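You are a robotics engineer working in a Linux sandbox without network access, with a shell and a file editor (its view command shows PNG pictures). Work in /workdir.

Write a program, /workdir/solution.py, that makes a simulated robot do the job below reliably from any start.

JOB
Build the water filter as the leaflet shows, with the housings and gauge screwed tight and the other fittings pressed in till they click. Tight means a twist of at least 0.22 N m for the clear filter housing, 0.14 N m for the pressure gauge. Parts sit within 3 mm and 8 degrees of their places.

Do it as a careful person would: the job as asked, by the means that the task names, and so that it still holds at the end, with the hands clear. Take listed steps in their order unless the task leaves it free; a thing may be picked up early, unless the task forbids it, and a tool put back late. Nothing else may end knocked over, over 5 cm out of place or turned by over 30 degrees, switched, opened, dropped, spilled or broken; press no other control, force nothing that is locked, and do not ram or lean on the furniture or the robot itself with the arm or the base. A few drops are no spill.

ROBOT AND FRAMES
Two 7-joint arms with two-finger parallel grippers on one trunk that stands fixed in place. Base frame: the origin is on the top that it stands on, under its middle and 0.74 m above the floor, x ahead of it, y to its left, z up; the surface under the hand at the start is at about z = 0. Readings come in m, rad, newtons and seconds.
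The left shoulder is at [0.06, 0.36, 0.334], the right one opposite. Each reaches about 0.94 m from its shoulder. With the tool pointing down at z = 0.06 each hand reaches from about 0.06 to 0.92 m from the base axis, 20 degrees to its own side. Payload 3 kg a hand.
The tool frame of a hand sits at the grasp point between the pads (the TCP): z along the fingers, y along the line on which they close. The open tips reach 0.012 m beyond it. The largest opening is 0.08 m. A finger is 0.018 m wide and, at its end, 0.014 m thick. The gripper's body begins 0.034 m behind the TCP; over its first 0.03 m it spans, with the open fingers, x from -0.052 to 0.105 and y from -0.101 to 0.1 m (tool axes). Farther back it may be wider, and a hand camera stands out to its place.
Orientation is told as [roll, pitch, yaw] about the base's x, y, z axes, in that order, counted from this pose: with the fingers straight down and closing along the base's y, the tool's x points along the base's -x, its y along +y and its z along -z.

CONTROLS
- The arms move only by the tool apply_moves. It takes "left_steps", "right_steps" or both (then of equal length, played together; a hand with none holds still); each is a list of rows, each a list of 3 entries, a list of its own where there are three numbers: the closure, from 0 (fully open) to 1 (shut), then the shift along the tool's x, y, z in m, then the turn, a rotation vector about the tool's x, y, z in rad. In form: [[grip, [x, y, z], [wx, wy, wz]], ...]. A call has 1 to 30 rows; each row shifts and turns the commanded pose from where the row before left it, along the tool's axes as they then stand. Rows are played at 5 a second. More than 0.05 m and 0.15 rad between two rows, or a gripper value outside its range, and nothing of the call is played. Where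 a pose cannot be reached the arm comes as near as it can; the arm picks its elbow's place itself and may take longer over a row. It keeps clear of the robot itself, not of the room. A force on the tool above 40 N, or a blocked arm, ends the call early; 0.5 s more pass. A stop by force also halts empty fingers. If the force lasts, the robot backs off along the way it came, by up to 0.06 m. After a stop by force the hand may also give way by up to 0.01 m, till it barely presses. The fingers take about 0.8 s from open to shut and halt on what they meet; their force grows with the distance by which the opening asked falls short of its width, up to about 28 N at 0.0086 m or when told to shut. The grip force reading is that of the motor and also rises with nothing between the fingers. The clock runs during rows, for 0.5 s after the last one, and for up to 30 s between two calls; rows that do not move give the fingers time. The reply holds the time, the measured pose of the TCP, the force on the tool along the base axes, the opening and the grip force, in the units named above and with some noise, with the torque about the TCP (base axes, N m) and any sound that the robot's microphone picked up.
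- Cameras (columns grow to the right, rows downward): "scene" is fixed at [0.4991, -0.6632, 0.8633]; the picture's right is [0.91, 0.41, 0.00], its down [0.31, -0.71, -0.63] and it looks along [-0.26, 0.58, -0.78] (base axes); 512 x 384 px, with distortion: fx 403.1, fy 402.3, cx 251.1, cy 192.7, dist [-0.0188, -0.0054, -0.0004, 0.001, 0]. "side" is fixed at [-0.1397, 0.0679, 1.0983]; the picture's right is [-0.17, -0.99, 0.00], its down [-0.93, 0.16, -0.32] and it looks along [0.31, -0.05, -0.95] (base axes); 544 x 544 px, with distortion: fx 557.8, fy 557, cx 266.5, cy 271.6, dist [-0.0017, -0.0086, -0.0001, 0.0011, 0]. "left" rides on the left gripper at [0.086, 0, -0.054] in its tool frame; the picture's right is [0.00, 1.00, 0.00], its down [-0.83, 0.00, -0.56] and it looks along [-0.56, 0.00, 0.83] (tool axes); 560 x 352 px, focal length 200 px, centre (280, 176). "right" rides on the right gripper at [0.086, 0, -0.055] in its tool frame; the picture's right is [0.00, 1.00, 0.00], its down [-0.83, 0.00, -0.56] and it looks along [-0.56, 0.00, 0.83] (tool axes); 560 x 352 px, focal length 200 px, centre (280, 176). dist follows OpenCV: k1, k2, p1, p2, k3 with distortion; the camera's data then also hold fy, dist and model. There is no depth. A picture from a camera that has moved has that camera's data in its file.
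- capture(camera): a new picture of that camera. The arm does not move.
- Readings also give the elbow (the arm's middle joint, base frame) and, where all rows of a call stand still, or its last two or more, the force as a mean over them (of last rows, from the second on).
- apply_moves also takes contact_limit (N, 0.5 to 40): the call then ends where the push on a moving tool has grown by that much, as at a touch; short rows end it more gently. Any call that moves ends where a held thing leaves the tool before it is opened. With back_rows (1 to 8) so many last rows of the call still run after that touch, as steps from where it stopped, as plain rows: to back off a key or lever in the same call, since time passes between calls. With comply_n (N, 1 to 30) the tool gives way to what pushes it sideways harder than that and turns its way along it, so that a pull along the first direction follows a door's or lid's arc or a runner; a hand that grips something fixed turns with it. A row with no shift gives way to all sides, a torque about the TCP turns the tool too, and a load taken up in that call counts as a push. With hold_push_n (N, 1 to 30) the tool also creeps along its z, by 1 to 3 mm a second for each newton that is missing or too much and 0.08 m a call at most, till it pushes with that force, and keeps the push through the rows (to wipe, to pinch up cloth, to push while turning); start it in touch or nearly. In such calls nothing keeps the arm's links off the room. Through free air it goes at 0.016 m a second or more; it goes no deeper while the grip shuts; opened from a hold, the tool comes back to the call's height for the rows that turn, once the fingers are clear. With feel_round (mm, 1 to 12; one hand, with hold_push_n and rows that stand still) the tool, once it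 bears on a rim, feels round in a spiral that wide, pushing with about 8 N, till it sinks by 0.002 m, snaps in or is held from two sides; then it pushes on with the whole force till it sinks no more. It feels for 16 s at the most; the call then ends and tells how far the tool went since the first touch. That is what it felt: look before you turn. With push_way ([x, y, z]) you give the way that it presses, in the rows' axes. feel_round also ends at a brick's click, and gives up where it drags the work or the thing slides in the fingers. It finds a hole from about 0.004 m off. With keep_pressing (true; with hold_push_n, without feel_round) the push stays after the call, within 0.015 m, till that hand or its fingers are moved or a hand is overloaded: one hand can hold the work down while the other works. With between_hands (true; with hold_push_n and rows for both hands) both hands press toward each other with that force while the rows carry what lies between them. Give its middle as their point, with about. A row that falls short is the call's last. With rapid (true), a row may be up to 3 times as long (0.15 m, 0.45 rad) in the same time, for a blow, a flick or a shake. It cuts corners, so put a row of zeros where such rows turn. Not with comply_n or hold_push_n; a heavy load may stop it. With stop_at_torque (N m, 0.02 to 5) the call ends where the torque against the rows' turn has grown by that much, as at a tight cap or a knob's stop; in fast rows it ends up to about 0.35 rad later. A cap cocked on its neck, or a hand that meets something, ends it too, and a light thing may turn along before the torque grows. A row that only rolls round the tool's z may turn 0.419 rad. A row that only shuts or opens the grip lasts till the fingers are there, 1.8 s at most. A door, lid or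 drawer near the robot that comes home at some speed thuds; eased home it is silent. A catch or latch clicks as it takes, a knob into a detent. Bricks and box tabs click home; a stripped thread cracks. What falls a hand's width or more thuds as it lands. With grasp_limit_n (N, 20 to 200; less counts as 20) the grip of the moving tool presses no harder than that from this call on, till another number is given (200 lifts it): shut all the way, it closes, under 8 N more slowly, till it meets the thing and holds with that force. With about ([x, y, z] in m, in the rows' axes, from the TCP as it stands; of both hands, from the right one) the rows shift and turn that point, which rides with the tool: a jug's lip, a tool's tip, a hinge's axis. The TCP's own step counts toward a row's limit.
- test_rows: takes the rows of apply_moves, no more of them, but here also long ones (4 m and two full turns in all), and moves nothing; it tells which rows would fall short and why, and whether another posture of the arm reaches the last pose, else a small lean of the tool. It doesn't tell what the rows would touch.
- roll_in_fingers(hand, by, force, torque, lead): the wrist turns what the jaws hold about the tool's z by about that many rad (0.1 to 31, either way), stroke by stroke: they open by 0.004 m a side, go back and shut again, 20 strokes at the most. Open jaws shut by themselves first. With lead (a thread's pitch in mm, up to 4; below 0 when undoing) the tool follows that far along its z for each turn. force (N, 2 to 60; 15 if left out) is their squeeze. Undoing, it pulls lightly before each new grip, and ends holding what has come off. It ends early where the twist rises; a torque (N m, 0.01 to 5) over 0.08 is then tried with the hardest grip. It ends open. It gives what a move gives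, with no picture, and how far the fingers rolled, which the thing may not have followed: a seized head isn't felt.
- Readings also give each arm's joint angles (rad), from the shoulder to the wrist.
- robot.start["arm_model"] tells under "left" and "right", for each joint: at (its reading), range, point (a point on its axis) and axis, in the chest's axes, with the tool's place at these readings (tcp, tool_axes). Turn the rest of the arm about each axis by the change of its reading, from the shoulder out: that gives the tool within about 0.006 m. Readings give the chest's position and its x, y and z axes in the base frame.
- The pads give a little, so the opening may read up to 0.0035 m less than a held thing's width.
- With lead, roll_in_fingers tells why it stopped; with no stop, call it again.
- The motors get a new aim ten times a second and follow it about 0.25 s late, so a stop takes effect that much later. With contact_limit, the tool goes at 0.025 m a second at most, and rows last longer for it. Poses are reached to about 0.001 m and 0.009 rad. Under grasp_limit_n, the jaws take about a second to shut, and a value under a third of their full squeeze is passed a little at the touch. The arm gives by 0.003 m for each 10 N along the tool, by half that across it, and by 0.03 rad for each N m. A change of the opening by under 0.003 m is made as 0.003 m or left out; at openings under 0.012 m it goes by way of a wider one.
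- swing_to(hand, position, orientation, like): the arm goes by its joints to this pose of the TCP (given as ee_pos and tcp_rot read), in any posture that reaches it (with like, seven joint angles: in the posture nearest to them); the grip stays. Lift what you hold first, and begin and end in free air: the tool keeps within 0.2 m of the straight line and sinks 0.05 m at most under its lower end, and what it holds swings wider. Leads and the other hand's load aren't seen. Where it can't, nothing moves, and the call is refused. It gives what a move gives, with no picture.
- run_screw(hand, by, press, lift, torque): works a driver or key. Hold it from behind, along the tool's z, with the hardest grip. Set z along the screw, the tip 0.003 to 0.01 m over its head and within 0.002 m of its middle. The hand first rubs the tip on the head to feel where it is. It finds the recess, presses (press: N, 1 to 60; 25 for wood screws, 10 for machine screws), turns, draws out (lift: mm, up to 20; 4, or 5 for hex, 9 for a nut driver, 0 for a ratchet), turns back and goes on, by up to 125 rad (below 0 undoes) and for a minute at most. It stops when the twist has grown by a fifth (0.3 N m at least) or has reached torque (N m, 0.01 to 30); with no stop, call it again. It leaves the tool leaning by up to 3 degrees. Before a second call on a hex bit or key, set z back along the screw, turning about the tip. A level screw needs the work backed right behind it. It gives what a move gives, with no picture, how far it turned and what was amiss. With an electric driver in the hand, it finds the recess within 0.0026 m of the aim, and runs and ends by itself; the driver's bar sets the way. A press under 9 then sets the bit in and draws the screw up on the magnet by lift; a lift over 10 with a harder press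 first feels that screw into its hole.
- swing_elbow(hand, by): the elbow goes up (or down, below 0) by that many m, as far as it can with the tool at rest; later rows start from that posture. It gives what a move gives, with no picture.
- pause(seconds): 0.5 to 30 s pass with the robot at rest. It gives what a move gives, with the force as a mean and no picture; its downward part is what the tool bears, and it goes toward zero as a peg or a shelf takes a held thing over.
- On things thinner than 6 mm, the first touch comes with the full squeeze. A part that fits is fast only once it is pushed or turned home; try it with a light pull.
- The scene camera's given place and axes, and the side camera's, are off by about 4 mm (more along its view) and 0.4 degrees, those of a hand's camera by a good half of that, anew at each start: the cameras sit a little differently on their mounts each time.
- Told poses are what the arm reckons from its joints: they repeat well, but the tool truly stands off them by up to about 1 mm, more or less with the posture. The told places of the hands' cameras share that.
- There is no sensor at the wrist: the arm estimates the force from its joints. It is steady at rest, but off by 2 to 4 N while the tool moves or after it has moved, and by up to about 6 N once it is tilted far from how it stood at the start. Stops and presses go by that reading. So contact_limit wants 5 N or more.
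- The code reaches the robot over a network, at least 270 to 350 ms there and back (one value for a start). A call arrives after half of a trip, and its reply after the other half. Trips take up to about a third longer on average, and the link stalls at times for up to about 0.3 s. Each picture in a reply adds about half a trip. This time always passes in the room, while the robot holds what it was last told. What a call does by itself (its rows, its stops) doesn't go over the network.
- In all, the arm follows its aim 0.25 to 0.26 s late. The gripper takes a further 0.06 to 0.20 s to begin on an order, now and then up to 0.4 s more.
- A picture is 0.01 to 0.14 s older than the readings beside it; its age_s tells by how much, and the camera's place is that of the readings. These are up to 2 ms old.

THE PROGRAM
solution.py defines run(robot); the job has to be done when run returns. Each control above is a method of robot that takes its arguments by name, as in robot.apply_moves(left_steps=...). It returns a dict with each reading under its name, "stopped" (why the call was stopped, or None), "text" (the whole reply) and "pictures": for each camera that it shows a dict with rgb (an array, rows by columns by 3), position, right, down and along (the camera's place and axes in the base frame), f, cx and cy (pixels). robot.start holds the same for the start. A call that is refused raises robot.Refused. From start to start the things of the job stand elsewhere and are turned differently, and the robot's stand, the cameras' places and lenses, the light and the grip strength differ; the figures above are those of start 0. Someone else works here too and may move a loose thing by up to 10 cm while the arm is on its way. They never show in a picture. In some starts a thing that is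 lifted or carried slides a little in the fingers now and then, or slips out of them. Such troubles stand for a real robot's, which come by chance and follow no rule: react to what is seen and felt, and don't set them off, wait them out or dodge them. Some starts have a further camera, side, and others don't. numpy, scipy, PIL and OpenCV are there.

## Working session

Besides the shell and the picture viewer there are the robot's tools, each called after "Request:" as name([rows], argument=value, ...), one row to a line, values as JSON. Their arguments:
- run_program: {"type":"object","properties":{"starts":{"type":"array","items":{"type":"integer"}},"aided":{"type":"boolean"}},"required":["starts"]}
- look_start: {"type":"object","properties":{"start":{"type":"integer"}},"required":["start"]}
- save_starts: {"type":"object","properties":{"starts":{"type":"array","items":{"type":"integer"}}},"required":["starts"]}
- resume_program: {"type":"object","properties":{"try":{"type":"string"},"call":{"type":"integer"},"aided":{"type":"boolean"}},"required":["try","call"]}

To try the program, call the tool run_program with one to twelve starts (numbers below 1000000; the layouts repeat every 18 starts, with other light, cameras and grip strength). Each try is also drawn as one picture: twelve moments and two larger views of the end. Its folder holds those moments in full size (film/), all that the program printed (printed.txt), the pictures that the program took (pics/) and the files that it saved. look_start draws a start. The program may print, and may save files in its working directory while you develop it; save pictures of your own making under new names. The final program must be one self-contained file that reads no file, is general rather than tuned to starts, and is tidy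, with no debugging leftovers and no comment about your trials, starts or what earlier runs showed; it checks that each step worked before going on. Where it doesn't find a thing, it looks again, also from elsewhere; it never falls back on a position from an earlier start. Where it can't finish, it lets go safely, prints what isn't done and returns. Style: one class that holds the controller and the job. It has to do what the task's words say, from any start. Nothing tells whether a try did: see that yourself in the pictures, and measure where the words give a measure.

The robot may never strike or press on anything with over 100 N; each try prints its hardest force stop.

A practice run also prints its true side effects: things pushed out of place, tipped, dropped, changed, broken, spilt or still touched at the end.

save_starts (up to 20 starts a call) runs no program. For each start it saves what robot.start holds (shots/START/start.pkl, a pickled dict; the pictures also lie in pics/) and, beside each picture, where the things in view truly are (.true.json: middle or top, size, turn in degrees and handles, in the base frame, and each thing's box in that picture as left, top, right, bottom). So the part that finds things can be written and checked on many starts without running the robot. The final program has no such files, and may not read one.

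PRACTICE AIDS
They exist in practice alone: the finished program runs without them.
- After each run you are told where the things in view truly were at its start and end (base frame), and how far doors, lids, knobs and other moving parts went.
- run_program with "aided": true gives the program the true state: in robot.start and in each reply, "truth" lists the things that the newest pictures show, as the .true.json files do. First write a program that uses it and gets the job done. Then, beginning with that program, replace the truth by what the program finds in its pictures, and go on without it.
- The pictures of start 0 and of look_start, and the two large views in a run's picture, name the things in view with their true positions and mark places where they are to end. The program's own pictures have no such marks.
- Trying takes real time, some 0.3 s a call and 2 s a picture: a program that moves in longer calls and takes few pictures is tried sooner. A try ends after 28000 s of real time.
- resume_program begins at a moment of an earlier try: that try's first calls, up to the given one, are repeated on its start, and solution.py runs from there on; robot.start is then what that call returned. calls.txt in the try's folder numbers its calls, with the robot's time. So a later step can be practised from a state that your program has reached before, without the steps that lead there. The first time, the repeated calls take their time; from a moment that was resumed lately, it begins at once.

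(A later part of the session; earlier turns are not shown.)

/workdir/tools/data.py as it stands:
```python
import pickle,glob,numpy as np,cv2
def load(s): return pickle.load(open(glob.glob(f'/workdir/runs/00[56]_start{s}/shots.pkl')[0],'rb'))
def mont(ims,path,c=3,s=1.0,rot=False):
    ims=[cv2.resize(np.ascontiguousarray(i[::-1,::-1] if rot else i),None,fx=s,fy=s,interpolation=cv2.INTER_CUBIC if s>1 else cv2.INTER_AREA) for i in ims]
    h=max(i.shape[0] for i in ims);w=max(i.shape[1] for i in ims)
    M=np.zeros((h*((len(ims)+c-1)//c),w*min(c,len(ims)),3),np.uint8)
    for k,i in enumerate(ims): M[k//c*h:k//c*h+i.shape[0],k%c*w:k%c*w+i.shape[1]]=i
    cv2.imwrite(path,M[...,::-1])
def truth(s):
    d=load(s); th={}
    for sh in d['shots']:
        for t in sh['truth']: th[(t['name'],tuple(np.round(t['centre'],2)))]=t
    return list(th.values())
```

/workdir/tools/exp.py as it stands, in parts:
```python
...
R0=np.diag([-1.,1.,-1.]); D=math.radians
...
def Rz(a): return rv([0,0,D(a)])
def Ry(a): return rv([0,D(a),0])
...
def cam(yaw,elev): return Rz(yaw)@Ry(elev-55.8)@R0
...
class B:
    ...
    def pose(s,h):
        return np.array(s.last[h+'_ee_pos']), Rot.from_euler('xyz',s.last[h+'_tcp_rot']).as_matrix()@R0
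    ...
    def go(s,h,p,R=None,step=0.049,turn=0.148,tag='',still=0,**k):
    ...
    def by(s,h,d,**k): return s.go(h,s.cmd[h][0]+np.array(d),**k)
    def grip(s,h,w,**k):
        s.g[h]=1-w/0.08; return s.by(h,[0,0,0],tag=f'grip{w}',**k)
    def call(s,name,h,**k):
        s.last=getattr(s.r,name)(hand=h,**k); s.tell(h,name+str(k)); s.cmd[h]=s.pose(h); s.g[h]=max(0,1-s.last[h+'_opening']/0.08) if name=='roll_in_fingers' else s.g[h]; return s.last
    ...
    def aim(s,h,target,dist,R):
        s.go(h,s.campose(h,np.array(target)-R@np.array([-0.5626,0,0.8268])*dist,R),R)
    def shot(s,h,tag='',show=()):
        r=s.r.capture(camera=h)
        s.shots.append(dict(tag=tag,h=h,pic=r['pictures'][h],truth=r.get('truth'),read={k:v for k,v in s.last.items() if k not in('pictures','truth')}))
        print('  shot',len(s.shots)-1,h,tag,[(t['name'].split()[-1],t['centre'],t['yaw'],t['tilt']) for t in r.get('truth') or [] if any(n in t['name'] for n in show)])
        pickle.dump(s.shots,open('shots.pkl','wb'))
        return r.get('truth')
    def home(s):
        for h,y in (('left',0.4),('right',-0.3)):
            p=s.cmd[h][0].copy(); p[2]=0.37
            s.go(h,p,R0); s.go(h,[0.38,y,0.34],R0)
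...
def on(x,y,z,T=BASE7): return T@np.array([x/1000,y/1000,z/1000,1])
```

```bash
cd /workdir; cut -c1-420 runs/007_start7/log.txt
```

```text
   0.9 l  pos [528.1 323.8 370.2] err [-0.4  0.   0.2] [0. 0. 0.] F [0.6, 0.4, -1.2] M [-0.12, 0.12, -0.08] op 0.08 0.0
   2.7 l  pos [379.6 400.3 340.1] err [-0.4  0.3  0.1] [ 0.    -0.002  0.   ] F [1.6, -0.1, 0.0] M [0.14, 0.27, 0.19] op 0.08 0.1
   4.2 r  pos [ 638.  -157.7  370.2] err [-0.3 -0.3  0.2] [0. 0. 0.] F [-0.5, -0.1, -2.0] M [-0.08, 0.05, -0.02] op 0.08 0.0
   6.6 r  pos [ 379.9 -300.2  339.5] err [-0.1 -0.2 -0.5] [ 0.    -0.002  0.   ] F [-0.8, -0.4, -1.3] M [0.06, 0.04, -0.05] op 0.08 0.1
/workdir/runs/007_start7
   8.8 l  pos [262.5 141.9 199.8] err [-0.5 -0.1 -0.2] [ 0.007 -0.002  0.002] F [0.7, 2.3, 0.4] M [-0.28, 0.25, 0.23] op 0.066 0.0
  11.7 l  pos [262.7 141.9  24. ] err [-0.3 -0.1  0. ] [ 0.     0.    -0.002] F [0.4, 0.7, -0.7] M [-0.09, 0.17, 0.2] op 0.066 0.0
  shot 0 left before grip [('ring', [0.265, 0.31, 0.017], -91.0, 0), ('ring', [0.264, 0.226, 0.017], -91.0, 0), ('ring', [0.263, 0.142, 0.017], -91.0, 0)]
  13.4 l grip0.055 pos [262.7 141.8  24.1] err [-0.3 -0.2  0.1] [0. 0. 0.] F [0.5, 0.5, -0.3] M [-0.08, 0.2, 0.21] op 0.0555 0.9
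  shot 1 left grip []
  15.2 l grip0.052 pos [262.7 141.8  24.1] err [-0.3 -0.2  0.1] [0. 0. 0.] F [0.5, 0.5, -0.4] M [-0.08, 0.19, 0.21] op 0.0499 1.4
  shot 2 left grip []
  17.8 l  pos [262.8 141.9 100. ] err [-0.2 -0.1  0. ] [0. 0. 0.] F [-0.2, 0.8, -0.8] M [-0.16, 0.16, 0.06] op 0.0512 0.0
  shot 3 left lifted [('ring', [0.265, 0.31, 0.017], -91.0, 0), ('ring', [0.264, 0.226, 0.017], -91.0, 0), ('ring', [0.265, 0.144, 0.017], -90.0, 0)]
  21.4 l  pos [387.7   3.2 100. ] err [ 0.3 -0.3  0. ] [-0.002  0.003 -0.   ] F [0.5, 1.1, -0.1] M [-0.22, 0.26, 0.17] op 0.0512 0.1
  22.5 l  pos [386.9   3.8  65.3] err [-0.5  0.3 -0.7] [-0.002  0.003  0.002] F [1.2, 1.2, 0.5] M [-0.34, 0.23, 0.16] op 0.0512 0.0
  shot 4 left over collar [('ring', [0.265, 0.31, 0.017], -91.0, 0), ('ring', [0.264, 0.226, 0.017], -91.0, 0), ('ring', [0.265, 0.144, 0.017], -90.0, 0)]
  24.1 l down pos [387.    3.3  63.8] err [-0.4 -0.2 -0.2] [-0.002  0.003  0.002] F [0.9, 1.0, 0.4] M [-0.3, 0.27, 0.27] op 0.0512 0.0
  25.2 l down pos [387.    3.3  61.8] err [-0.4 -0.2 -0.2] [-0.002  0.003  0.002] F [0.7, 0.2, 0.6] M [-0.17, 0.26, 0.16] op 0.0512 0.0
  26.2 l down pos [387.4   3.2  60.2] err [-0.  -0.3  0.2] [-0.002  0.003  0.002] F [0.8, 0.4, 0.5] M [-0.09, 0.22, 0.1] op 0.0512 0.0
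  27.3 l down pos [387.5   3.3  58.4] err [ 0.1 -0.2  0.4] [-0.002  0.003  0.002] F [0.5, 0.3, 1.0] M [-0.11, 0.16, 0.06] op 0.0512 0.0
  28.3 l down pos [387.5   3.3  55.6] err [ 0.1 -0.2 -0.4] [-0.002  0.003  0.002] F [0.4, 0.3, 0.9] M [0.08, 0.19, 0.02] op 0.0512 0.1
  shot 5 left down [('ring', [0.265, 0.31, 0.017], -91.0, 0), ('ring', [0.264, 0.226, 0.017], -91.0, 0), ('ring', [0.265, 0.144, 0.017], -90.0, 0)]
  29.9 l down pos [387.5   3.5  53.5] err [ 0.1  0.  -0.5] [-0.002  0.003  0.002] F [0.4, 0.4, 1.1] M [0.01, 0.13, 0.09] op 0.0512 0.0
  30.9 l down pos [387.4   3.5  51.5] err [-0.   0.  -0.5] [-0.002  0.003  0.002] F [0.1, 0.4, 1.2] M [-0.06, 0.09, 0.18] op 0.0512 0.0
  32.1 l down pos [387.5   3.3  49.5] err [ 0.1 -0.2 -0.5] [-0.002  0.003  0.002] F [0.0, 0.2, 0.9] M [-0.05, 0.07, 0.24] op 0.0512 0.0
  33.1 l down pos [387.3   3.2  47.5] err [-0.1 -0.3 -0.5] [-0.002  0.003  0.002] F [0.1, 0.4, 1.0] M [-0.08, 0.08, 0.08] op 0.0512 0.1
  shot 6 left down [('ring', [0.265, 0.31, 0.017], -91.0, 0), ('ring', [0.264, 0.226, 0.017], -91.0, 0), ('ring', [0.265, 0.144, 0.017], -90.0, 0)]
  34.7 l down pos [387.6   3.4  46.3] err [ 0.2 -0.1  0.3] [-0.002  0.002  0.002] F [-0.4, 0.7, 2.3] M [-0.1, -0.03, 0.13] op 0.0512 0.0
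  35.9 l down pos [387.8   3.3  46.2] err [ 0.4 -0.2  2.2] [0.    0.    0.002] F [-1.0, 1.6, 6.6] M [-0.07, -0.07, 0.14] op 0.0512 0.0
  37.0 l down pos [387.8   3.3  46.2] err [ 0.4 -0.2  4.2] [0.    0.    0.002] F [-2.9, 3.3, 12.3] M [-0.06, -0.02, 0.16] op 0.0512 0.1
  38.1 l down pos [387.8   3.3  46.2] err [ 0.4 -0.2  6.2] [0.    0.    0.002] F [-4.3, 4.9, 18.3] M [-0.04, 0.02, 0.17] op 0.0512 0.0
  39.1 l down pos [387.8   3.3  46.2] err [ 0.4 -0.2  8.2] [0.    0.    0.002] F [-5.7, 6.5, 23.9] M [-0.03, 0.06, 0.17] op 0.0512 0.1
  shot 7 left down [('base', [0.361, -0.082, 0.029], -91.0, 0), ('ring', [0.265, 0.31, 0.017], -91.0, 0), ('ring', [0.264, 0.226, 0.017], -91.0, 0), ('ring', [0.265, 0.144, 0.017], -90.0, 0)]
  42.0 l grip0.064 pos [387.9   3.4  46.3] err [ 0.5 -0.1  8.3] [-0.002  0.002  0.002] F [0.5, 0.5, 0.8] M [0.07, 0.02, 0.12] op 0.0642 0.4
  43.0 l  pos [387.5   3.7  78.3] err [0.1 0.2 0.3] [-0.002  0.002  0.002] F [0.7, 0.0, -0.9] M [-0.1, 0.18, -0.06] op 0.0642 0.1
  shot 8 left released [('base', [0.361, -0.082, 0.029], -91.0, 0), ('ring', [0.265, 0.31, 0.017], -91.0, 0), ('ring', [0.264, 0.226, 0.017], -91.0, 0), ('ring', [0.265, 0.144, 0.017], -90.0, 0)]
  46.6 l  pos [300.1 200.2 248.7] err [ 0.1  0.2 -1.3] [-0.007 -0.002  0.004] F [0.7, -0.4, -1.4] M [0.18, 0.19, 0.06] op 0.0642 0.1
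  48.7 r  pos [ 294.5 -475.9  260.1] err [-0.5  0.1  0.1] [0.002 0.    0.002] F [-0.2, 0.4, -0.9] M [0.04, -0.09, 0.06] op 0.08 0.1
  51.9 r  pos [ 294.9 -476.8   86.6] err [-0.1 -0.8 -0.4] [0.    0.004 0.   ] F [-0.1, -0.4, 0.5] M [-0.01, 0.02, 0.03] op 0.08 0.1
  53.8 r grip0 pos [ 294.7 -475.9   86.8] err [-0.3  0.1 -0.2] [0. 0. 0.] F [-0.3, -0.2, 0.1] M [0.06, -0.03, -0.02] op 0.04 34.6
  55.5 r  pos [ 295.1 -476.7  277.8] err [ 0.1 -0.7  0.8] [0. 0. 0.] F [-0.3, 0.3, -2.7] M [-0.05, -0.01, 0.06] op 0.04 35.4
  shot 9 right cart [('filter', [0.296, -0.477, 0.244], -127.0, 0)]
  59.8 r  pos [386.7   3.7 249.9] err [-0.7  0.2 -0.1] [-0.001  0.004  0.002] F [-0.7, -0.4, -1.9] M [0.01, -0.16, -0.05] op 0.04 34.8
  62.3 r  pos [386.5   3.7 141.9] err [-0.9  0.2 -0.1] [ 0.003 -0.    -0.   ] F [-1.2, -1.3, -1.4] M [0.04, -0.14, 0.07] op 0.04 35.5
  shot 10 right over [('filter', [0.387, 0.003, 0.109], -82.0, 0)]
  63.9 r down pos [387.6   3.2 140. ] err [ 0.2 -0.3  0. ] [ 0.  0. -0.] F [-0.2, -1.1, -1.5] M [0.05, 0.01, 0.04] op 0.04 34.8
  64.9 r down pos [387.4   3.2 137.7] err [-0.  -0.3 -0.3] [ 0.001  0.001 -0.   ] F [-0.8, -0.7, -0.9] M [-0.02, -0.07, -0.05] op 0.04 35.0
  66.0 r down pos [387.2   3.1 136. ] err [-0.2 -0.4  0. ] [ 0.001  0.001 -0.   ] F [-0.7, 0.1, -1.0] M [-0.04, 0.0, 0.04] op 0.04 35.0
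  67.1 r down pos [387.4   3.  134.3] err [-0.  -0.5  0.3] [ 0.001  0.001 -0.   ] F [-0.7, 0.3, -1.2] M [-0.01, -0.05, 0.03] op 0.04 35.0
  68.2 r down pos [387.4   3.1 131.8] err [-0.  -0.4 -0.2] [ 0.001  0.001 -0.   ] F [-0.4, -0.4, -1.4] M [0.05, -0.03, 0.12] op 0.04 34.7
  69.2 r down pos [387.4   2.9 129.6] err [-0.  -0.6 -0.4] [ 0.001  0.001 -0.   ] F [0.2, -0.2, -2.2] M [0.05, -0.03, 0.06] op 0.04 34.9
  70.3 r down pos [387.6   3.1 127.7] err [ 0.2 -0.4 -0.3] [ 0.001  0.001 -0.   ] F [0.0, -0.1, -1.6] M [0.2, -0.04, 0.11] op 0.04 35.2
  71.4 r down pos [387.6   2.9 125.9] err [ 0.2 -0.6 -0.1] [ 0.001  0.001 -0.   ] F [0.4, 0.1, -1.5] M [0.08, 0.03, 0.06] op 0.04 34.6
  72.5 r down pos [387.3   2.8 124.1] err [-0.1 -0.7  0.1] [ 0.001  0.001 -0.   ] F [-0.5, -0.4, -1.2] M [0.05, 0.03, 0.07] op 0.04 35.1
  73.5 r down pos [387.7   2.8 121.7] err [ 0.3 -0.7 -0.3] [ 0.001  0.001 -0.   ] F [-0.5, 0.7, -1.2] M [-0.01, -0.08, -0.02] op 0.04 34.6
  74.7 r down pos [387.4   3.  119.7] err [-0.  -0.5 -0.3] [ 0.001  0.001 -0.   ] F [0.1, 1.0, -1.3] M [0.0, -0.09, 0.09] op 0.04 34.5
  75.8 r down pos [387.2   3.  118. ] err [-0.2 -0.5  0. ] [ 0.001  0.001 -0.   ] F [0.1, 0.2, -0.4] M [0.02, -0.05, 0.02] op 0.04 35.3
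  76.9 r down pos [387.4   3.  116.2] err [-0.  -0.5  0.2] [ 0.001  0.001 -0.   ] F [-1.3, 0.4, -0.6] M [-0.02, -0.09, 0.03] op 0.04 34.7
  77.9 r down pos [387.5   3.1 115.7] err [ 0.1 -0.4  1.7] [-0.001 -0.001  0.001] F [-1.6, -0.6, 4.0] M [-0.08, -0.09, -0.01] op 0.04 34.9
  79.0 r down pos [387.7   3.3 115.7] err [ 0.3 -0.2  3.7] [-0.003 -0.     0.001] F [-2.5, -1.7, 8.2] M [-0.11, -0.06, -0.02] op 0.04 35.2
  80.0 r down pos [388.    3.5 115.7] err [0.6 0.  5.7] [-0.003 -0.     0.001] F [-3.9, -3.0, 14.1] M [-0.14, -0.05, -0.01] op 0.04 34.3
  81.1 r down pos [388.    3.6 115.7] err [0.6 0.1 7.7] [-0.001 -0.002  0.001] F [-3.6, -3.2, 21.6] M [-0.24, -0.11, 0.03] op 0.04 34.2
  82.1 r down pos [388.    3.7 115.7] err [0.6 0.2 9.7] [-0.001 -0.002  0.001] F [-4.1, -3.8, 24.9] M [-0.2, -0.08, 0.04] op 0.04 35.0
  83.2 r down pos [388.3   4.  115.6] err [ 0.9  0.5 11.6] [ 0.002 -0.005 -0.   ] F [-5.4, -5.0, 30.7] M [-0.16, -0.1, 0.03] op 0.04 34.9
  shot 11 right down [('base', [0.361, -0.082, 0.029], -91.0, 0), ('filter', [0.388, 0.004, 0.083], -81.0, 0)]
  86.2 r grip0.07 pos [388.2   4.  115.6] err [ 0.8  0.5 11.6] [ 0.002 -0.005 -0.   ] F [-0.1, -0.3, -1.9] M [0.0, -0.02, -0.08] op 0.0701 0.0
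  87.6 r  pos [387.2   2.9 203.4] err [-0.2 -0.6 -0.6] [ 0.     0.    -0.001] F [0.3, -0.9, -2.4] M [0.19, 0.18, 0.01] op 0.0701 0.0
  shot 12 right released [('base', [0.361, -0.082, 0.029], -91.0, 0), ('filter', [0.388, 0.004, 0.083], -81.0, 0)]
  90.6 r  pos [ 349.9 -350.1  299.7] err [-0.1 -0.1 -0.3] [ 0.009 -0.005  0.002] F [0.0, -0.7, -2.2] M [0.02, 0.11, -0.04] op 0.0701 0.2
  92.3 l  pos [452.5 207.6 249.4] err [ 0.5 -0.4 -0.6] [-0.003  0.005 -0.001] F [-0.9, 0.6, 0.2] M [0.01, 0.33, 0.05] op 0.08 0.1
  93.8 l  pos [451.9 208.  118. ] err [-0.1  0.   0. ] [-0.002  0.002 -0.002] F [-1.4, 1.8, 0.9] M [-0.17, 0.14, 0.1] op 0.08 0.1
  shot 13 left housing [('housing', [0.43, 0.309, 0.064], -91.0, 0), ('housing', [0.452, 0.208, 0.064], 147.0, 0), ('housing', [0.359, 0.339, 0.064], 2.0, 0)]
  96.0 l grip0 pos [451.9 208.1 117.9] err [-0.1  0.1 -0.1] [-0.003  0.    -0.002] F [-1.5, 1.9, 0.9] M [-0.18, 0.14, 0.1] op 0.031 34.7
  97.6 l  pos [451.6 207.  277.7] err [-0.4 -1.  -0.3] [ 0.004  0.001 -0.002] F [-0.1, 1.3, -2.5] M [0.02, 0.36, 0.08] op 0.031 34.8
  shot 14 left held [('housing', [0.43, 0.309, 0.064], -91.0, 0), ('housing', [0.451, 0.208, 0.224], 147.0, 1), ('housing', [0.359, 0.339, 0.064], 2.0, 0)]
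 100.4 l  pos [387.1   2.8 269.7] err [-0.3 -0.7 -0.3] [-0.004  0.     0.   ] F [1.3, 1.1, -0.9] M [-0.09, 0.14, 0.13] op 0.031 34.8
 105.3 l  pos [387.7   3.6 169.6] err [ 0.3  0.1 -0.4] [-0.002  0.     0.   ] F [0.0, 0.5, 1.5] M [-0.23, 0.26, 0.17] op 0.031 35.2
 106.4 l down pos [387.8   3.8 167.3] err [ 0.4  0.3 -0.7] [-0.002  0.     0.   ] F [0.1, 0.7, 1.3] M [-0.17, 0.11, 0.16] op 0.031 35.2
 107.4 l down pos [387.7   3.9 165.4] err [ 0.3  0.4 -0.6] [-0.002  0.     0.   ] F [0.4, 0.6, 1.3] M [-0.23, 0.15, 0.15] op 0.031 35.0
 108.5 l down pos [387.4   3.8 163.2] err [-0.   0.3 -0.8] [-0.002  0.     0.   ] F [0.4, 0.4, 1.0] M [-0.15, 0.3, 0.2] op 0.031 35.1
 109.6 l down pos [387.3   3.5 161.9] err [-0.1  0.  -0.1] [-0.002  0.     0.   ] F [0.6, 0.6, 1.0] M [-0.16, 0.3, 0.22] op 0.031 34.9
 110.7 l down pos [387.7   3.2 159.5] err [ 0.3 -0.3 -0.5] [-0.002  0.     0.   ] F [0.3, 0.4, 1.2] M [0.04, 0.2, 0.23] op 0.031 35.7
 111.8 l down pos [387.6   3.5 157.7] err [ 0.2  0.  -0.3] [-0.002  0.     0.   ] F [0.4, 0.1, 1.1] M [0.01, 0.23, 0.27] op 0.031 34.7
 112.8 l down pos [387.7   3.9 155.1] err [ 0.3  0.4 -0.9] [-0.004  0.     0.   ] F [0.9, 2.5, 2.1] M [-0.05, 0.49, 0.32] op 0.031 35.4
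 114.0 l down pos [387.8   3.9 155.1] err [0.4 0.4 1.1] [-0.004  0.002  0.   ] F [-1.4, 3.6, 5.9] M [-0.04, 0.15, 0.14] op 0.031 34.9
 115.0 l down pos [387.8   3.8 155. ] err [0.4 0.3 3. ] [-0.004  0.002  0.   ] F [-3.1, 6.2, 14.2] M [-0.04, 0.2, 0.25] op 0.031 35.1
  shot 15 left down [('base', [0.361, -0.082, 0.029], -91.0, 0), ('housing', [0.43, 0.309, 0.064], -91.0, 0), ('housing', [0.387, 0.004, 0.101], 147.0, 0), ('housing', [0.359, 0.339, 0.064], 2.0, 0)]
 117.2 l turn pos [387.6   3.6 154.7] err [0.2 0.1 2.7] [-0.002  0.002  0.002] F [-2.3, 2.5, 4.7] M [-0.08, 0.42, 0.07] op 0.031 35.1
  shot 16 left turned [('base', [0.361, -0.082, 0.029], -91.0, 0), ('housing', [0.43, 0.309, 0.064], -91.0, 0), ('housing', [0.387, 0.004, 0.101], 97.0, 0), ('housing', [0.359, 0.339, 0.064], 2.0, 0)]
 119.1 l turn pos [387.1   3.5 154.7] err [-0.5 -0.1  0. ] [ 0.003 -0.001 -0.006] F [-2.0, 3.1, 5.2] M [-0.02, 0.43, 0.24] op 0.031 35.3
  shot 17 left turned [('base', [0.361, -0.082, 0.029], -91.0, 0), ('housing', [0.43, 0.309, 0.064], -91.0, 0), ('housing', [0.387, 0.004, 0.101], 47.0, 0), ('housing', [0.359, 0.339, 0.064], 2.0, 0)]
 121.2 l turn pos [387.    3.7 154.3] err [-0.1  0.2 -0.4] [ 0.003 -0.001  0.005] F [-3.8, 1.9, 2.9] M [0.18, 0.12, 0.22] op 0.031 34.8
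  shot 18 left turned [('base', [0.361, -0.082, 0.029], -91.0, 0), ('housing', [0.43, 0.309, 0.064], -91.0, 0), ('housing', [0.387, 0.004, 0.1], -3.0, 0), ('housing', [0.359, 0.339, 0.064], 2.0, 0)]
 151.3 l roll_in_fingers{'by': 6.3, 'force': 25, 'torque': 0.35, 'lead': 3} pos [387.    3.7 151.2] err [ 0.   0.  -3.1] [-0.     0.004 -0.026] F [-1.0, 1.8, 0.1] M [-0.06, 0.05, 0.03] op 0.048 0.1 fingers rolled: 6.301 strokes: 4
  shot 19 left rolled [('base', [0.361, -0.082, 0.029], -91.0, 0), ('housing', [0.43, 0.309, 0.064], -91.0, 0), ('housing', [0.387, 0.004, 0.098], -5.0, 0), ('housing', [0.359, 0.339, 0.064], 2.0, 0)]
 183.3 l roll_in_fingers{'by': 6.3, 'force': 25, 'torque': 0.35, 'lead': 3} pos [387.6   4.  148.9] err [ 0.6  0.3 -2.3] [ 0.002  0.    -0.025] F [1.2, 0.4, -0.4] M [-0.19, 0.15, 0.34] op 0.048 0.1 fingers rolled: 6.301 strokes: 4
  shot 20 left rolled [('base', [0.361, -0.082, 0.029], -91.0, 0), ('housing', [0.43, 0.309, 0.064], -91.0, 0), ('housing', [0.387, 0.004, 0.095], -6.0, 0), ('housing', [0.359, 0.339, 0.064], 2.0, 0)]
 219.6 l roll_in_fingers{'by': 6.3, 'force': 25, 'torque': 0.35, 'lead': 3} pos [387.3   4.2 147.7] err [-0.3  0.2 -1.2] [ 0.005 -0.009  1.507] F [-0.6, 1.2, 1.0] M [0.01, 0.09, -0.01] op 0.048 0.1 fingers rolled: 3.665 strokes: 5 stopped: the twist at the wrist rose to the torque asked for
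  shot 21 left rolled [('base', [0.361, -0.081, 0.029], -91.0, 0), ('housing', [0.43, 0.309, 0.064], -91.0, 0), ('housing', [0.387, 0.004, 0.094], 149.0, 0), ('housing', [0.359, 0.339, 0.064], 2.0, 0)]
```

```bash
cd /workdir && cat > tools/show.py <<'E'
import sys,argparse
from data import *
a=argparse.ArgumentParser(); a.add_argument('run'); a.add_argument('ks',nargs='*',type=int); a.add_argument('-c',type=int,default=3); a.add_argument('-s',type=float,default=1); a.add_argument('-b',default=None); a.add_argument('-r',action='store_true')
a=a.parse_args()
d=pickle.load(open(glob.glob(f'/workdir/runs/{a.run}*/shots.pkl')[0],'rb'))
def g(im):
    if a.b: b=list(map(int,a.b.split(','))); im=im[b[1]:b[3],b[0]:b[2]]
    im=im.astype(float); return (255*np.clip(im/np.percentile(im,99.5),0,1)**0.8).astype(np.uint8)
mont([g(d[k]['pic']['rgb']) for k in a.ks or range(len(d))],'/workdir/view/a.png',a.c,a.s,a.r)
E
python tools/show.py 007 0 1 2 3 -c 2 -s 2.2 -b 130,140,430,340
```

```text
(no output)
```

View /workdir/view/a.png

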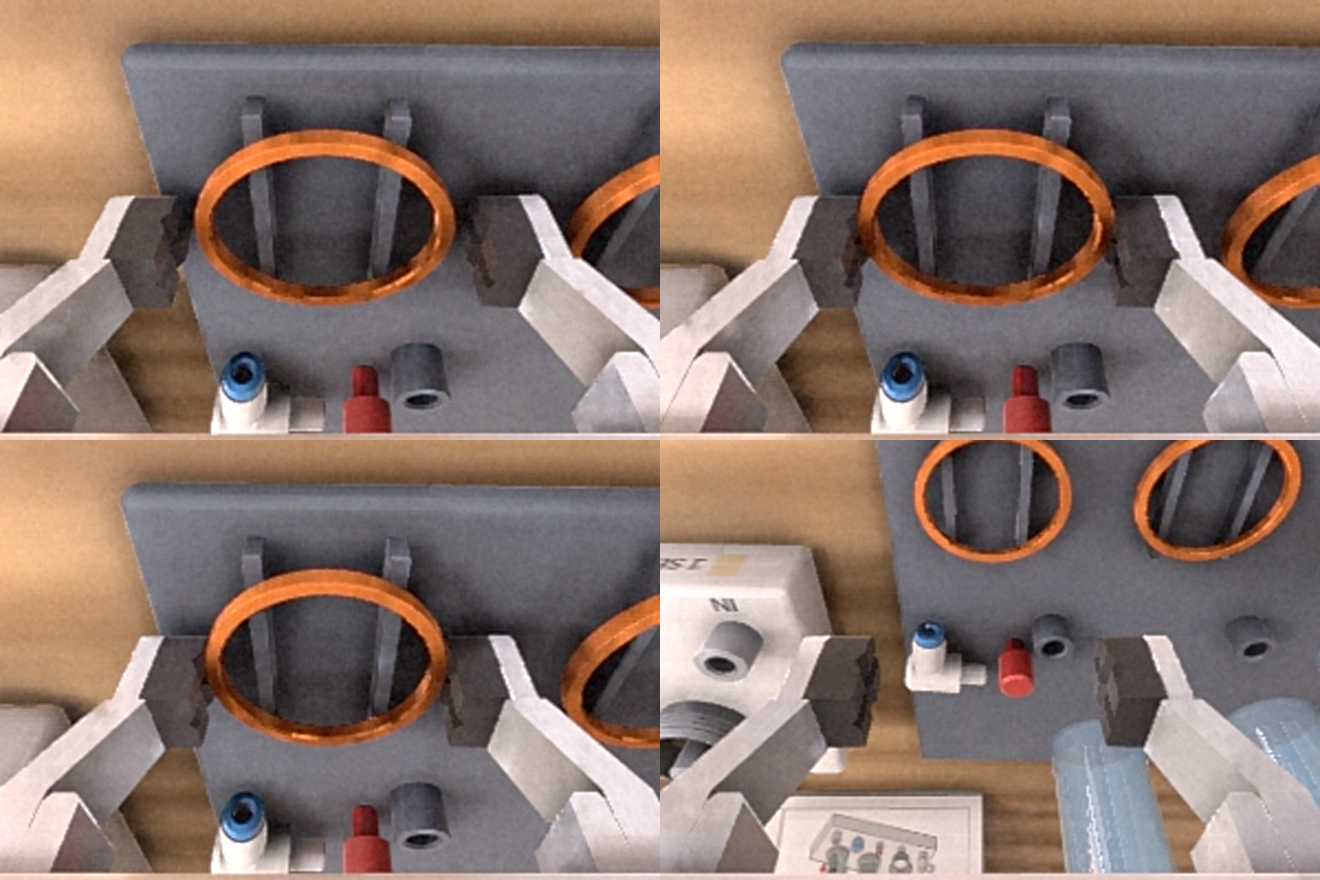

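```bash
cd /workdir && grep -A8 "START 18" view/truths.txt | cut -c1-150; grep -A8 "START 19" view/truths.txt | cut -c1-150
cat > /tmp/e.py <<'E'
def rings(b,variants):
    L='left'
    for (y,x,cx),(depth,off,tilt) in zip(((0.142,0.263,-86),(0.226,0.2643,0),(0.310,0.2655,86)),variants):
        c=on(cx,24,0); Rg=Rz(-91)@R0
        b.g[L]=1-0.02/0.08
        b.go(L,[x+0.026,y,0.2],Rg); b.go(L,[x+0.026,y-0.0004,0.031-depth],still=2); b.shot(L,'before')
        b.grip(L,0); b.shot(L,'grip',['ring'])
        b.by(L,[0,0,0.13]); b.shot(L,'lifted',['ring'])
        Rp=Ry(-tilt)@Rg
        p=c+[0.026+off,0,0.0515]+Ry(-tilt)@[0,0,0.012]+[0,0,0.002*np.sin(D(tilt))]
        b.go(L,p+[0,0,0.09],Rp); b.go(L,p+[0,0,0.012]); b.go(L,p,step=0.004,still=2); b.shot(L,'over',['ring'])
        b.grip(L,0.012); b.shot(L,'open',['ring'])
        b.by(L,[0,0,0.04]); b.shot(L,'released',['ring','base']); b.by(L,[0,0,0.08])
def push(b,h,n,show,lim=28):
    for k in range(n):
        r=b.by(h,[0,0,-0.002],tag='down')
        if r['stopped'] or r[h+'_contact_force'][2]>lim: break
    b.shot(h,'down',show)
def tug(b,h):
    b.cmd[h]=b.pose(h) if False else b.cmd[h]
    z=b.pose(h)[0][2]
    for d in (0,0.002): b.go(h,[*b.cmd[h][0][:2],z+d],tag='tug',still=2)
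def small(b):
    L,R='left','right'
    b.g[L]=0.6; Rg=Rz(-90)@R0
    b.go(L,[0.355,0.155,0.25],Ry(-25)@Rg)
    b.go(L,[0.355,0.155,0.25],R0@Rz(0)); b.go(L,[0.355,0.155,0.032],Rz(0)@R0,contact_limit=10) ; b.shot(L,'before',['stopper']); b.grip(L,0); b.by(L,[0,0,0.13]); b.shot(L,'held',['stopper'])
    c=on(0,-44,0); b.go(L,c+[0,0,0.15],R0); b.go(L,c+[0,0,0.074],still=2); b.shot(L,'over',['stopper'])
    push(b,L,16,['stopper','base']); tug(b,L); b.grip(L,0.03); b.by(L,[0,0,0.05]); b.shot(L,'done',['stopper','base']); b.go(L,[0.3,0.15,0.3]); b.go(L,[0.38,0.4,0.34])
    b.g[R]=0.35
    b.go(R,[0.258,-0.314,0.2],Rz(90)@R0); b.go(R,[0.258,-0.314,0.024]); b.shot(R,'before',['knob']); b.grip(R,0); b.by(R,[0,0,0.13]); b.shot(R,'held',['knob'])
    c=on(60,-44,0); b.go(R,c+[0,0,0.15],Rz(50)@R0); b.go(R,c+[0,0,0.074],still=2); b.shot(R,'over',['knob'])
    push(b,R,18,['knob','base']); tug(b,R); b.grip(R,0.045); b.by(R,[0,0,0.05]); b.shot(R,'done',['knob','base'])
def big(b):
    R='right'
    b.g[R]=0.25
    b.go(R,[0.252,-0.392,0.25],Rz(80)@R0); b.go(R,[0.252,-0.392,0.04],contact_limit=10); b.shot(R,'before',['gauge']); b.grip(R,0); b.by(R,[0,0,0.16]); b.shot(R,'held',['gauge'])
    c=on(-60,-44,0); b.go(R,c+[0,0,0.18],Rz(120)@R0); b.go(R,c+[0,0,0.079],still=2); b.shot(R,'over',['gauge'])
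    push(b,R,10,['gauge','base'],4)
    for k in range(4):
        b.go(R,b.cmd[R][0],Rz(-45)@b.cmd[R][1],turn=0.3,hold_push_n=6,tag='turn')
    for k in range(4):
        r=b.call('roll_in_fingers',R,by=6.3,force=25,torque=0.22,lead=1.5); b.shot(R,'rolled',['gauge','base'])
        if r['stopped']: break
def spout(b):
    R='right'; b.g[R]=0.5
    for yaw in (0,45): b.aim(R,[0.418,-0.48,0.12],0.16,cam(180+yaw,50) if False else cam(yaw,70)); b.shot(R,'spout',['spout'])
    b.go(R,[0.42,-0.458,0.25],Rz(86)@R0); b.go(R,[0.42,-0.458,0.148],contact_limit=8); b.shot(R,'before',['spout']); b.grip(R,0); b.shot(R,'grip',['spout']); b.by(R,[0,0,0.15],step=0.02)
    b.go(R,[0.36,-0.12,0.33]); b.shot(R,'held',['spout'])
    L='left'
    b.aim(L,[0.36,-0.12,0.25],0.16,cam(90,15)) if False else None
    b.aim(L,[0.36,-0.12,0.25],0.18,Rz(90)@Ry(-50)@R0)
    for yaw in (86,40,-4):
        b.go(R,b.cmd[R][0],Rz(yaw)@R0); b.shot(L,'side',['spout']); b.shot(R,'own')
def run(robot):
    b=B(robot); b.home(); n=int(os.getcwd().split('start')[1])//18
    if n==0: rings(b,[(0.0035,0,0),(0.0035,0.0015,0),(0.007,0,0)])
    if n==1: rings(b,[(0.0035,-0.001,10),(0.007,-0.001,15),(0.0035,-0.003,0)])
    if n==2: small(b)
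    if n==3: big(b)
    if n==4: spout(b)
E
cat tools/exp.py /tmp/e.py > solution.py
```

```text
START 18 [0.5291, 0.4369, 0.269] [0.543, -0.0997, 0.2534] [-0.0001, -0.0, 0.3339] [1.0, 0.0004, 0.0] [ 0.2024 -0.8755  0.661 ] [-0.0934  0.0692  1.118
    black carbon filter      [0.386, -0.33, 0.054] [0.04, 0.04, 0.092] -176.0 0 [0.008, 0.1] {}
    blue flow knob           [0.204, -0.182, 0.015] [0.03, 0.03, 0.021] 157.0 90 [-0.006, 0.036] {}
    clear filter housing     [0.322, 0.189, 0.064] [0.056, 0.056, 0.112] -165.0 0 [0.008, 0.12] {}
    clear filter housing     [0.342, 0.373, 0.064] [0.056, 0.056, 0.112] -87.0 0 [0.008, 0.12] {}
    clear filter housing     [0.347, 0.288, 0.064] [0.056, 0.056, 0.112] -87.0 0 [0.008, 0.12] {}
    cream sediment filter    [0.305, -0.43, 0.054] [0.04, 0.04, 0.092] 100.0 0 [0.008, 0.1] {}
    filter base              [0.212, -0.034, 0.029] [0.29, 0.14, 0.058] -5.0 0 [0.0, 0.058] {}
    green mineral filter     [0.257, -0.269, 0.054] [0.04, 0.04, 0.092] 101.0 0 [0.008, 0.1] {}
START 19 [0.3133, 0.4312, 0.3308] [0.6232, -0.0025, 0.2854] [-0.0, 0.0, 0.3339] [1.0, 0.0004, 0.0] [ 0.5242 -0.6707  0.6908] [ 0.0306 -0.0319  1.0967]
    black carbon filter      [0.396, -0.26, 0.054] [0.04, 0.04, 0.092] 72.0 0 [0.008, 0.1] {}
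    blue flow knob           [0.278, -0.064, 0.019] [0.03, 0.03, 0.021] 44.0 0 [0.008, 0.029] {}
    clear filter housing     [0.353, 0.226, 0.039] [0.056, 0.056, 0.112] 151.0 78 [-0.008, 0.087] {}
    clear filter housing     [0.44, 0.505, 0.064] [0.056, 0.056, 0.112] -94.0 0 [0.008, 0.12] {}
    clear filter housing     [0.443, 0.297, 0.064] [0.056, 0.056, 0.112] -121.0 0 [0.008, 0.12] {}
    cream sediment filter    [0.483, -0.013, 0.02] [0.04, 0.04, 0.092] -11.0 90 [-0.007, 0.047] {}
    filter base              [0.325, 0.104, 0.029] [0.29, 0.14, 0.058] -4.0 0 [0.0, 0.058] {}
    green mineral filter     [0.253, -0.287, 0.054] [0.04, 0.04, 0.092] -46.0 0 [0.008, 0.1] {}
```

Request:
run_program(starts=[7,25,43,61,79], aided=true)

```text
start 7: the program ran to its end; ended at 68 s after 52 calls; force stops 1, the hardest at 40 N; side effects: none; picture: runs/008_start7/film.png
truly, at the start (base frame, m): filter base middle [0.361, -0.082, 0.029], turned -91.0 degrees; orange sealing ring middle [0.265, 0.31, 0.017], turned -91.0 degrees; cream sediment filter middle [0.295, -0.476, 0.054], turned -127.0 degrees; orange sealing ring middle [0.264, 0.226, 0.017], turned -91.0 degrees; black carbon filter middle [0.344, -0.406, 0.054], turned -179.0 degrees; orange sealing ring middle [0.263, 0.142, 0.017], turned -91.0 degrees; green mineral filter middle [0.431, -0.34, 0.054], turned -3.0 degrees; clear filter housing middle [0.43, 0.309, 0.064], turned -91.0 degrees; clear filter housing middle [0.452, 0.208, 0.064], turned 147.0 degrees; clear filter housing middle [0.359, 0.339, 0.064], turned 2.0 degrees; white inlet elbow middle [0.357, 0.122, 0.016], turned -6.0 degrees; pressure gauge middle [0.252, -0.392, 0.027], turned -94.0 degrees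; red flush stopper middle [0.355, 0.155, 0.021], turned 177.0 degrees; blue flow knob middle [0.258, -0.314, 0.019], turned -94.0 degrees; steel filter spout middle [0.418, -0.48, 0.089], turned -94.0 degrees; water filter leaflet middle [0.624, -0.073, 0.133], turned -89.0 degrees
truly, at the end (base frame, m): filter base middle [0.361, -0.081, 0.029], turned -91.0 degrees; orange sealing ring middle [0.266, 0.31, 0.017], turned -91.0 degrees; cream sediment filter middle [0.295, -0.476, 0.054], turned -127.0 degrees; orange sealing ring middle [0.384, -0.082, 0.036], turned -91.0 degrees; black carbon filter middle [0.344, -0.406, 0.054], turned -179.0 degrees; orange sealing ring middle [0.387, 0.004, 0.036], turned -92.0 degrees; green mineral filter middle [0.431, -0.34, 0.054], turned -3.0 degrees; clear filter housing middle [0.431, 0.309, 0.064], turned -91.0 degrees; clear filter housing middle [0.452, 0.208, 0.064], turned 147.0 degrees; clear filter housing middle [0.359, 0.339, 0.064], turned 2.0 degrees; white inlet elbow middle [0.357, 0.122, 0.016], turned -6.0 degrees; pressure gauge middle [0.252, -0.392, 0.027], turned -94.0 degrees; red flush stopper middle [0.355, 0.155, 0.021], turned 177.0 degrees; blue flow knob middle [0.258, -0.314, 0.019], turned -94.0 degrees; steel filter spout middle [0.418, -0.48, 0.089], turned -94.0 degrees; water filter leaflet middle [0.624, -0.073, 0.133], turned -89.0 degrees

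start 25: the program ran to its end; ended at 68 s after 52 calls; force stops 1, the hardest at 40 N; side effects: none; picture: runs/008_start25/film.png
truly, at the start (base frame, m): filter base middle [0.361, -0.082, 0.029], turned -91.0 degrees; orange sealing ring middle [0.265, 0.31, 0.017], turned -91.0 degrees; cream sediment filter middle [0.295, -0.476, 0.054], turned -127.0 degrees; orange sealing ring middle [0.264, 0.226, 0.017], turned -91.0 degrees; black carbon filter middle [0.344, -0.406, 0.054], turned -179.0 degrees; orange sealing ring middle [0.263, 0.142, 0.017], turned -91.0 degrees; green mineral filter middle [0.431, -0.34, 0.054], turned -3.0 degrees; clear filter housing middle [0.43, 0.309, 0.064], turned -91.0 degrees; clear filter housing middle [0.452, 0.208, 0.064], turned 147.0 degrees; clear filter housing middle [0.359, 0.339, 0.064], turned 2.0 degrees; white inlet elbow middle [0.357, 0.122, 0.016], turned -6.0 degrees; pressure gauge middle [0.252, -0.392, 0.027], turned -94.0 degrees; red flush stopper middle [0.355, 0.155, 0.021], turned 177.0 degrees; blue flow knob middle [0.258, -0.314, 0.019], turned -94.0 degrees; steel filter spout middle [0.418, -0.48, 0.089], turned -94.0 degrees; water filter leaflet middle [0.624, -0.073, 0.133], turned -89.0 degrees
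truly, at the end (base frame, m): filter base middle [0.378, -0.081, 0.029], turned -91.0 degrees; orange sealing ring middle [0.265, 0.31, 0.017], turned -91.0 degrees; cream sediment filter middle [0.295, -0.476, 0.054], turned -127.0 degrees; orange sealing ring middle [0.385, -0.083, 0.048], turned -91.0 degrees; black carbon filter middle [0.344, -0.406, 0.054], turned -179.0 degrees; orange sealing ring middle [0.402, 0.005, 0.036], turned -91.0 degrees; green mineral filter middle [0.431, -0.34, 0.054], turned -3.0 degrees; clear filter housing middle [0.43, 0.309, 0.064], turned -91.0 degrees; clear filter housing middle [0.452, 0.208, 0.064], turned 147.0 degrees; clear filter housing middle [0.359, 0.339, 0.064], turned 2.0 degrees; white inlet elbow middle [0.357, 0.122, 0.016], turned -6.0 degrees; pressure gauge middle [0.252, -0.392, 0.027], turned -94.0 degrees; red flush stopper middle [0.355, 0.155, 0.021], turned 177.0 degrees; blue flow knob middle [0.258, -0.314, 0.019], turned -94.0 degrees; steel filter spout middle [0.418, -0.48, 0.089], turned -94.0 degrees; water filter leaflet middle [0.624, -0.073, 0.133], turned -89.0 degrees

start 43: the program ran to its end; ended at 99 s after 67 calls; force stops 0; side effects: none; picture: runs/008_start43/film.png
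truly, at the start (base frame, m): filter base middle [0.361, -0.082, 0.029], turned -91.0 degrees; orange sealing ring middle [0.265, 0.31, 0.017], turned -91.0 degrees; cream sediment filter middle [0.295, -0.476, 0.054], turned -127.0 degrees; orange sealing ring middle [0.264, 0.226, 0.017], turned -91.0 degrees; black carbon filter middle [0.344, -0.406, 0.054], turned -179.0 degrees; orange sealing ring middle [0.263, 0.142, 0.017], turned -91.0 degrees; green mineral filter middle [0.431, -0.34, 0.054], turned -3.0 degrees; clear filter housing middle [0.43, 0.309, 0.064], turned -91.0 degrees; clear filter housing middle [0.452, 0.208, 0.064], turned 147.0 degrees; clear filter housing middle [0.359, 0.339, 0.064], turned 2.0 degrees; white inlet elbow middle [0.357, 0.122, 0.016], turned -6.0 degrees; pressure gauge middle [0.252, -0.392, 0.027], turned -94.0 degrees; red flush stopper middle [0.355, 0.155, 0.021], turned 177.0 degrees; blue flow knob middle [0.258, -0.314, 0.019], turned -94.0 degrees; steel filter spout middle [0.418, -0.48, 0.089], turned -94.0 degrees; water filter leaflet middle [0.624, -0.073, 0.133], turned -89.0 degrees
truly, at the end (base frame, m): filter base middle [0.361, -0.082, 0.029], turned -91.0 degrees; orange sealing ring middle [0.265, 0.31, 0.017], turned -91.0 degrees; cream sediment filter middle [0.295, -0.476, 0.054], turned -127.0 degrees; orange sealing ring middle [0.264, 0.226, 0.017], turned -91.0 degrees; black carbon filter middle [0.344, -0.406, 0.054], turned -179.0 degrees; orange sealing ring middle [0.263, 0.142, 0.017], turned -91.0 degrees; green mineral filter middle [0.431, -0.34, 0.054], turned -3.0 degrees; clear filter housing middle [0.43, 0.309, 0.064], turned -91.0 degrees; clear filter housing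 middle [0.452, 0.208, 0.064], turned 147.0 degrees; clear filter housing middle [0.359, 0.339, 0.064], turned 2.0 degrees; white inlet elbow middle [0.357, 0.122, 0.016], turned -6.0 degrees; pressure gauge middle [0.252, -0.392, 0.027], turned -94.0 degrees; red flush stopper middle [0.317, -0.081, 0.048], turned 174.0 degrees; blue flow knob middle [0.258, -0.314, 0.019], turned -94.0 degrees; steel filter spout middle [0.418, -0.48, 0.089], turned -94.0 degrees; grey parts board middle [0.349, 0.224, 0.011], turned -91.0 degrees

start 61: the program ran to its end; ended at 39 s after 30 calls; force stops 0; side effects: none; picture: runs/008_start61/film.png
truly, at the start (base frame, m): filter base middle [0.361, -0.081, 0.029], turned -91.0 degrees; orange sealing ring middle [0.265, 0.31, 0.017], turned -91.0 degrees; cream sediment filter middle [0.295, -0.476, 0.054], turned -127.0 degrees; orange sealing ring middle [0.264, 0.226, 0.017], turned -91.0 degrees; black carbon filter middle [0.344, -0.405, 0.054], turned -179.0 degrees; orange sealing ring middle [0.263, 0.142, 0.017], turned -91.0 degrees; green mineral filter middle [0.431, -0.34, 0.054], turned -3.0 degrees; clear filter housing middle [0.43, 0.309, 0.064], turned -91.0 degrees; clear filter housing middle [0.452, 0.209, 0.064], turned 147.0 degrees; clear filter housing middle [0.359, 0.339, 0.064], turned 2.0 degrees; white inlet elbow middle [0.357, 0.122, 0.016], turned -6.0 degrees; pressure gauge middle [0.252, -0.392, 0.027], turned -94.0 degrees; red flush stopper middle [0.355, 0.155, 0.021], turned 177.0 degrees; blue flow knob middle [0.258, -0.314, 0.019], turned -94.0 degrees; steel filter spout middle [0.419, -0.48, 0.089], turned -94.0 degrees; water filter leaflet middle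 [0.624, -0.073, 0.133], turned -89.0 degrees
truly, at the end (base frame, m): filter base middle [0.361, -0.081, 0.029], turned -91.0 degrees; orange sealing ring middle [0.265, 0.31, 0.017], turned -91.0 degrees; cream sediment filter middle [0.295, -0.476, 0.054], turned -127.0 degrees; orange sealing ring middle [0.264, 0.226, 0.017], turned -91.0 degrees; black carbon filter middle [0.344, -0.405, 0.054], turned -179.0 degrees; orange sealing ring middle [0.263, 0.142, 0.017], turned -91.0 degrees; green mineral filter middle [0.431, -0.34, 0.054], turned -3.0 degrees; clear filter housing middle [0.43, 0.309, 0.064], turned -91.0 degrees; clear filter housing middle [0.452, 0.209, 0.064], turned 147.0 degrees; clear filter housing middle [0.359, 0.339, 0.064], turned 2.0 degrees; white inlet elbow middle [0.357, 0.122, 0.016], turned -6.0 degrees; pressure gauge middle [0.252, -0.392, 0.027], turned -94.0 degrees; red flush stopper middle [0.355, 0.155, 0.021], turned 177.0 degrees; blue flow knob middle [0.258, -0.314, 0.019], turned -94.0 degrees; steel filter spout middle [0.419, -0.48, 0.089], turned -94.0 degrees; water filter leaflet middle [0.624, -0.073, 0.133], turned -89.0 degrees

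start 79: the program ran to its end; ended at 36 s after 26 calls; force stops 0; side effects: wf spout is still touched; picture: runs/008_start79/film.png
truly, at the start (base frame, m): filter base middle [0.361, -0.082, 0.029], turned -91.0 degrees; orange sealing ring middle [0.265, 0.31, 0.017], turned -91.0 degrees; cream sediment filter middle [0.295, -0.476, 0.054], turned -127.0 degrees; orange sealing ring middle [0.264, 0.226, 0.017], turned -91.0 degrees; black carbon filter middle [0.344, -0.406, 0.054], turned -179.0 degrees; orange sealing ring middle [0.263, 0.142, 0.017], turned -91.0 degrees; green mineral filter middle [0.431, -0.34, 0.054], turned -3.0 degrees; clear filter housing middle [0.43, 0.309, 0.064], turned -91.0 degrees; clear filter housing middle [0.452, 0.208, 0.064], turned 147.0 degrees; clear filter housing middle [0.359, 0.339, 0.064], turned 2.0 degrees; white inlet elbow middle [0.357, 0.122, 0.016], turned -6.0 degrees; pressure gauge middle [0.252, -0.392, 0.027], turned -94.0 degrees; red flush stopper middle [0.355, 0.155, 0.021], turned 177.0 degrees; blue flow knob middle [0.258, -0.314, 0.019], turned -94.0 degrees; steel filter spout middle [0.418, -0.48, 0.089], turned -94.0 degrees; water filter leaflet middle [0.624, -0.073, 0.133], turned -89.0 degrees
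truly, at the end (base frame, m): filter base middle [0.361, -0.082, 0.029], turned -91.0 degrees; orange sealing ring middle [0.265, 0.31, 0.017], turned -91.0 degrees; cream sediment filter middle [0.295, -0.476, 0.054], turned -127.0 degrees; orange sealing ring middle [0.264, 0.226, 0.017], turned -91.0 degrees; black carbon filter middle [0.344, -0.406, 0.054], turned -179.0 degrees; orange sealing ring middle [0.263, 0.142, 0.017], turned -91.0 degrees; green mineral filter middle [0.431, -0.34, 0.054], turned -3.0 degrees; clear filter housing middle [0.43, 0.309, 0.064], turned -91.0 degrees; clear filter housing middle [0.452, 0.208, 0.064], turned 147.0 degrees; clear filter housing middle [0.359, 0.339, 0.064], turned 2.0 degrees; white inlet elbow middle [0.357, 0.122, 0.016], turned -6.0 degrees; pressure gauge middle [0.252, -0.392, 0.027], turned -94.0 degrees; red flush stopper middle [0.355, 0.155, 0.021], turned 177.0 degrees; blue flow knob middle [0.258, -0.314, 0.019], turned -94.0 degrees; steel filter spout middle [0.342, -0.131, 0.27], turned -148.0 degrees; grey parts board middle [0.349, 0.224, 0.011], turned -91.0 degrees
```

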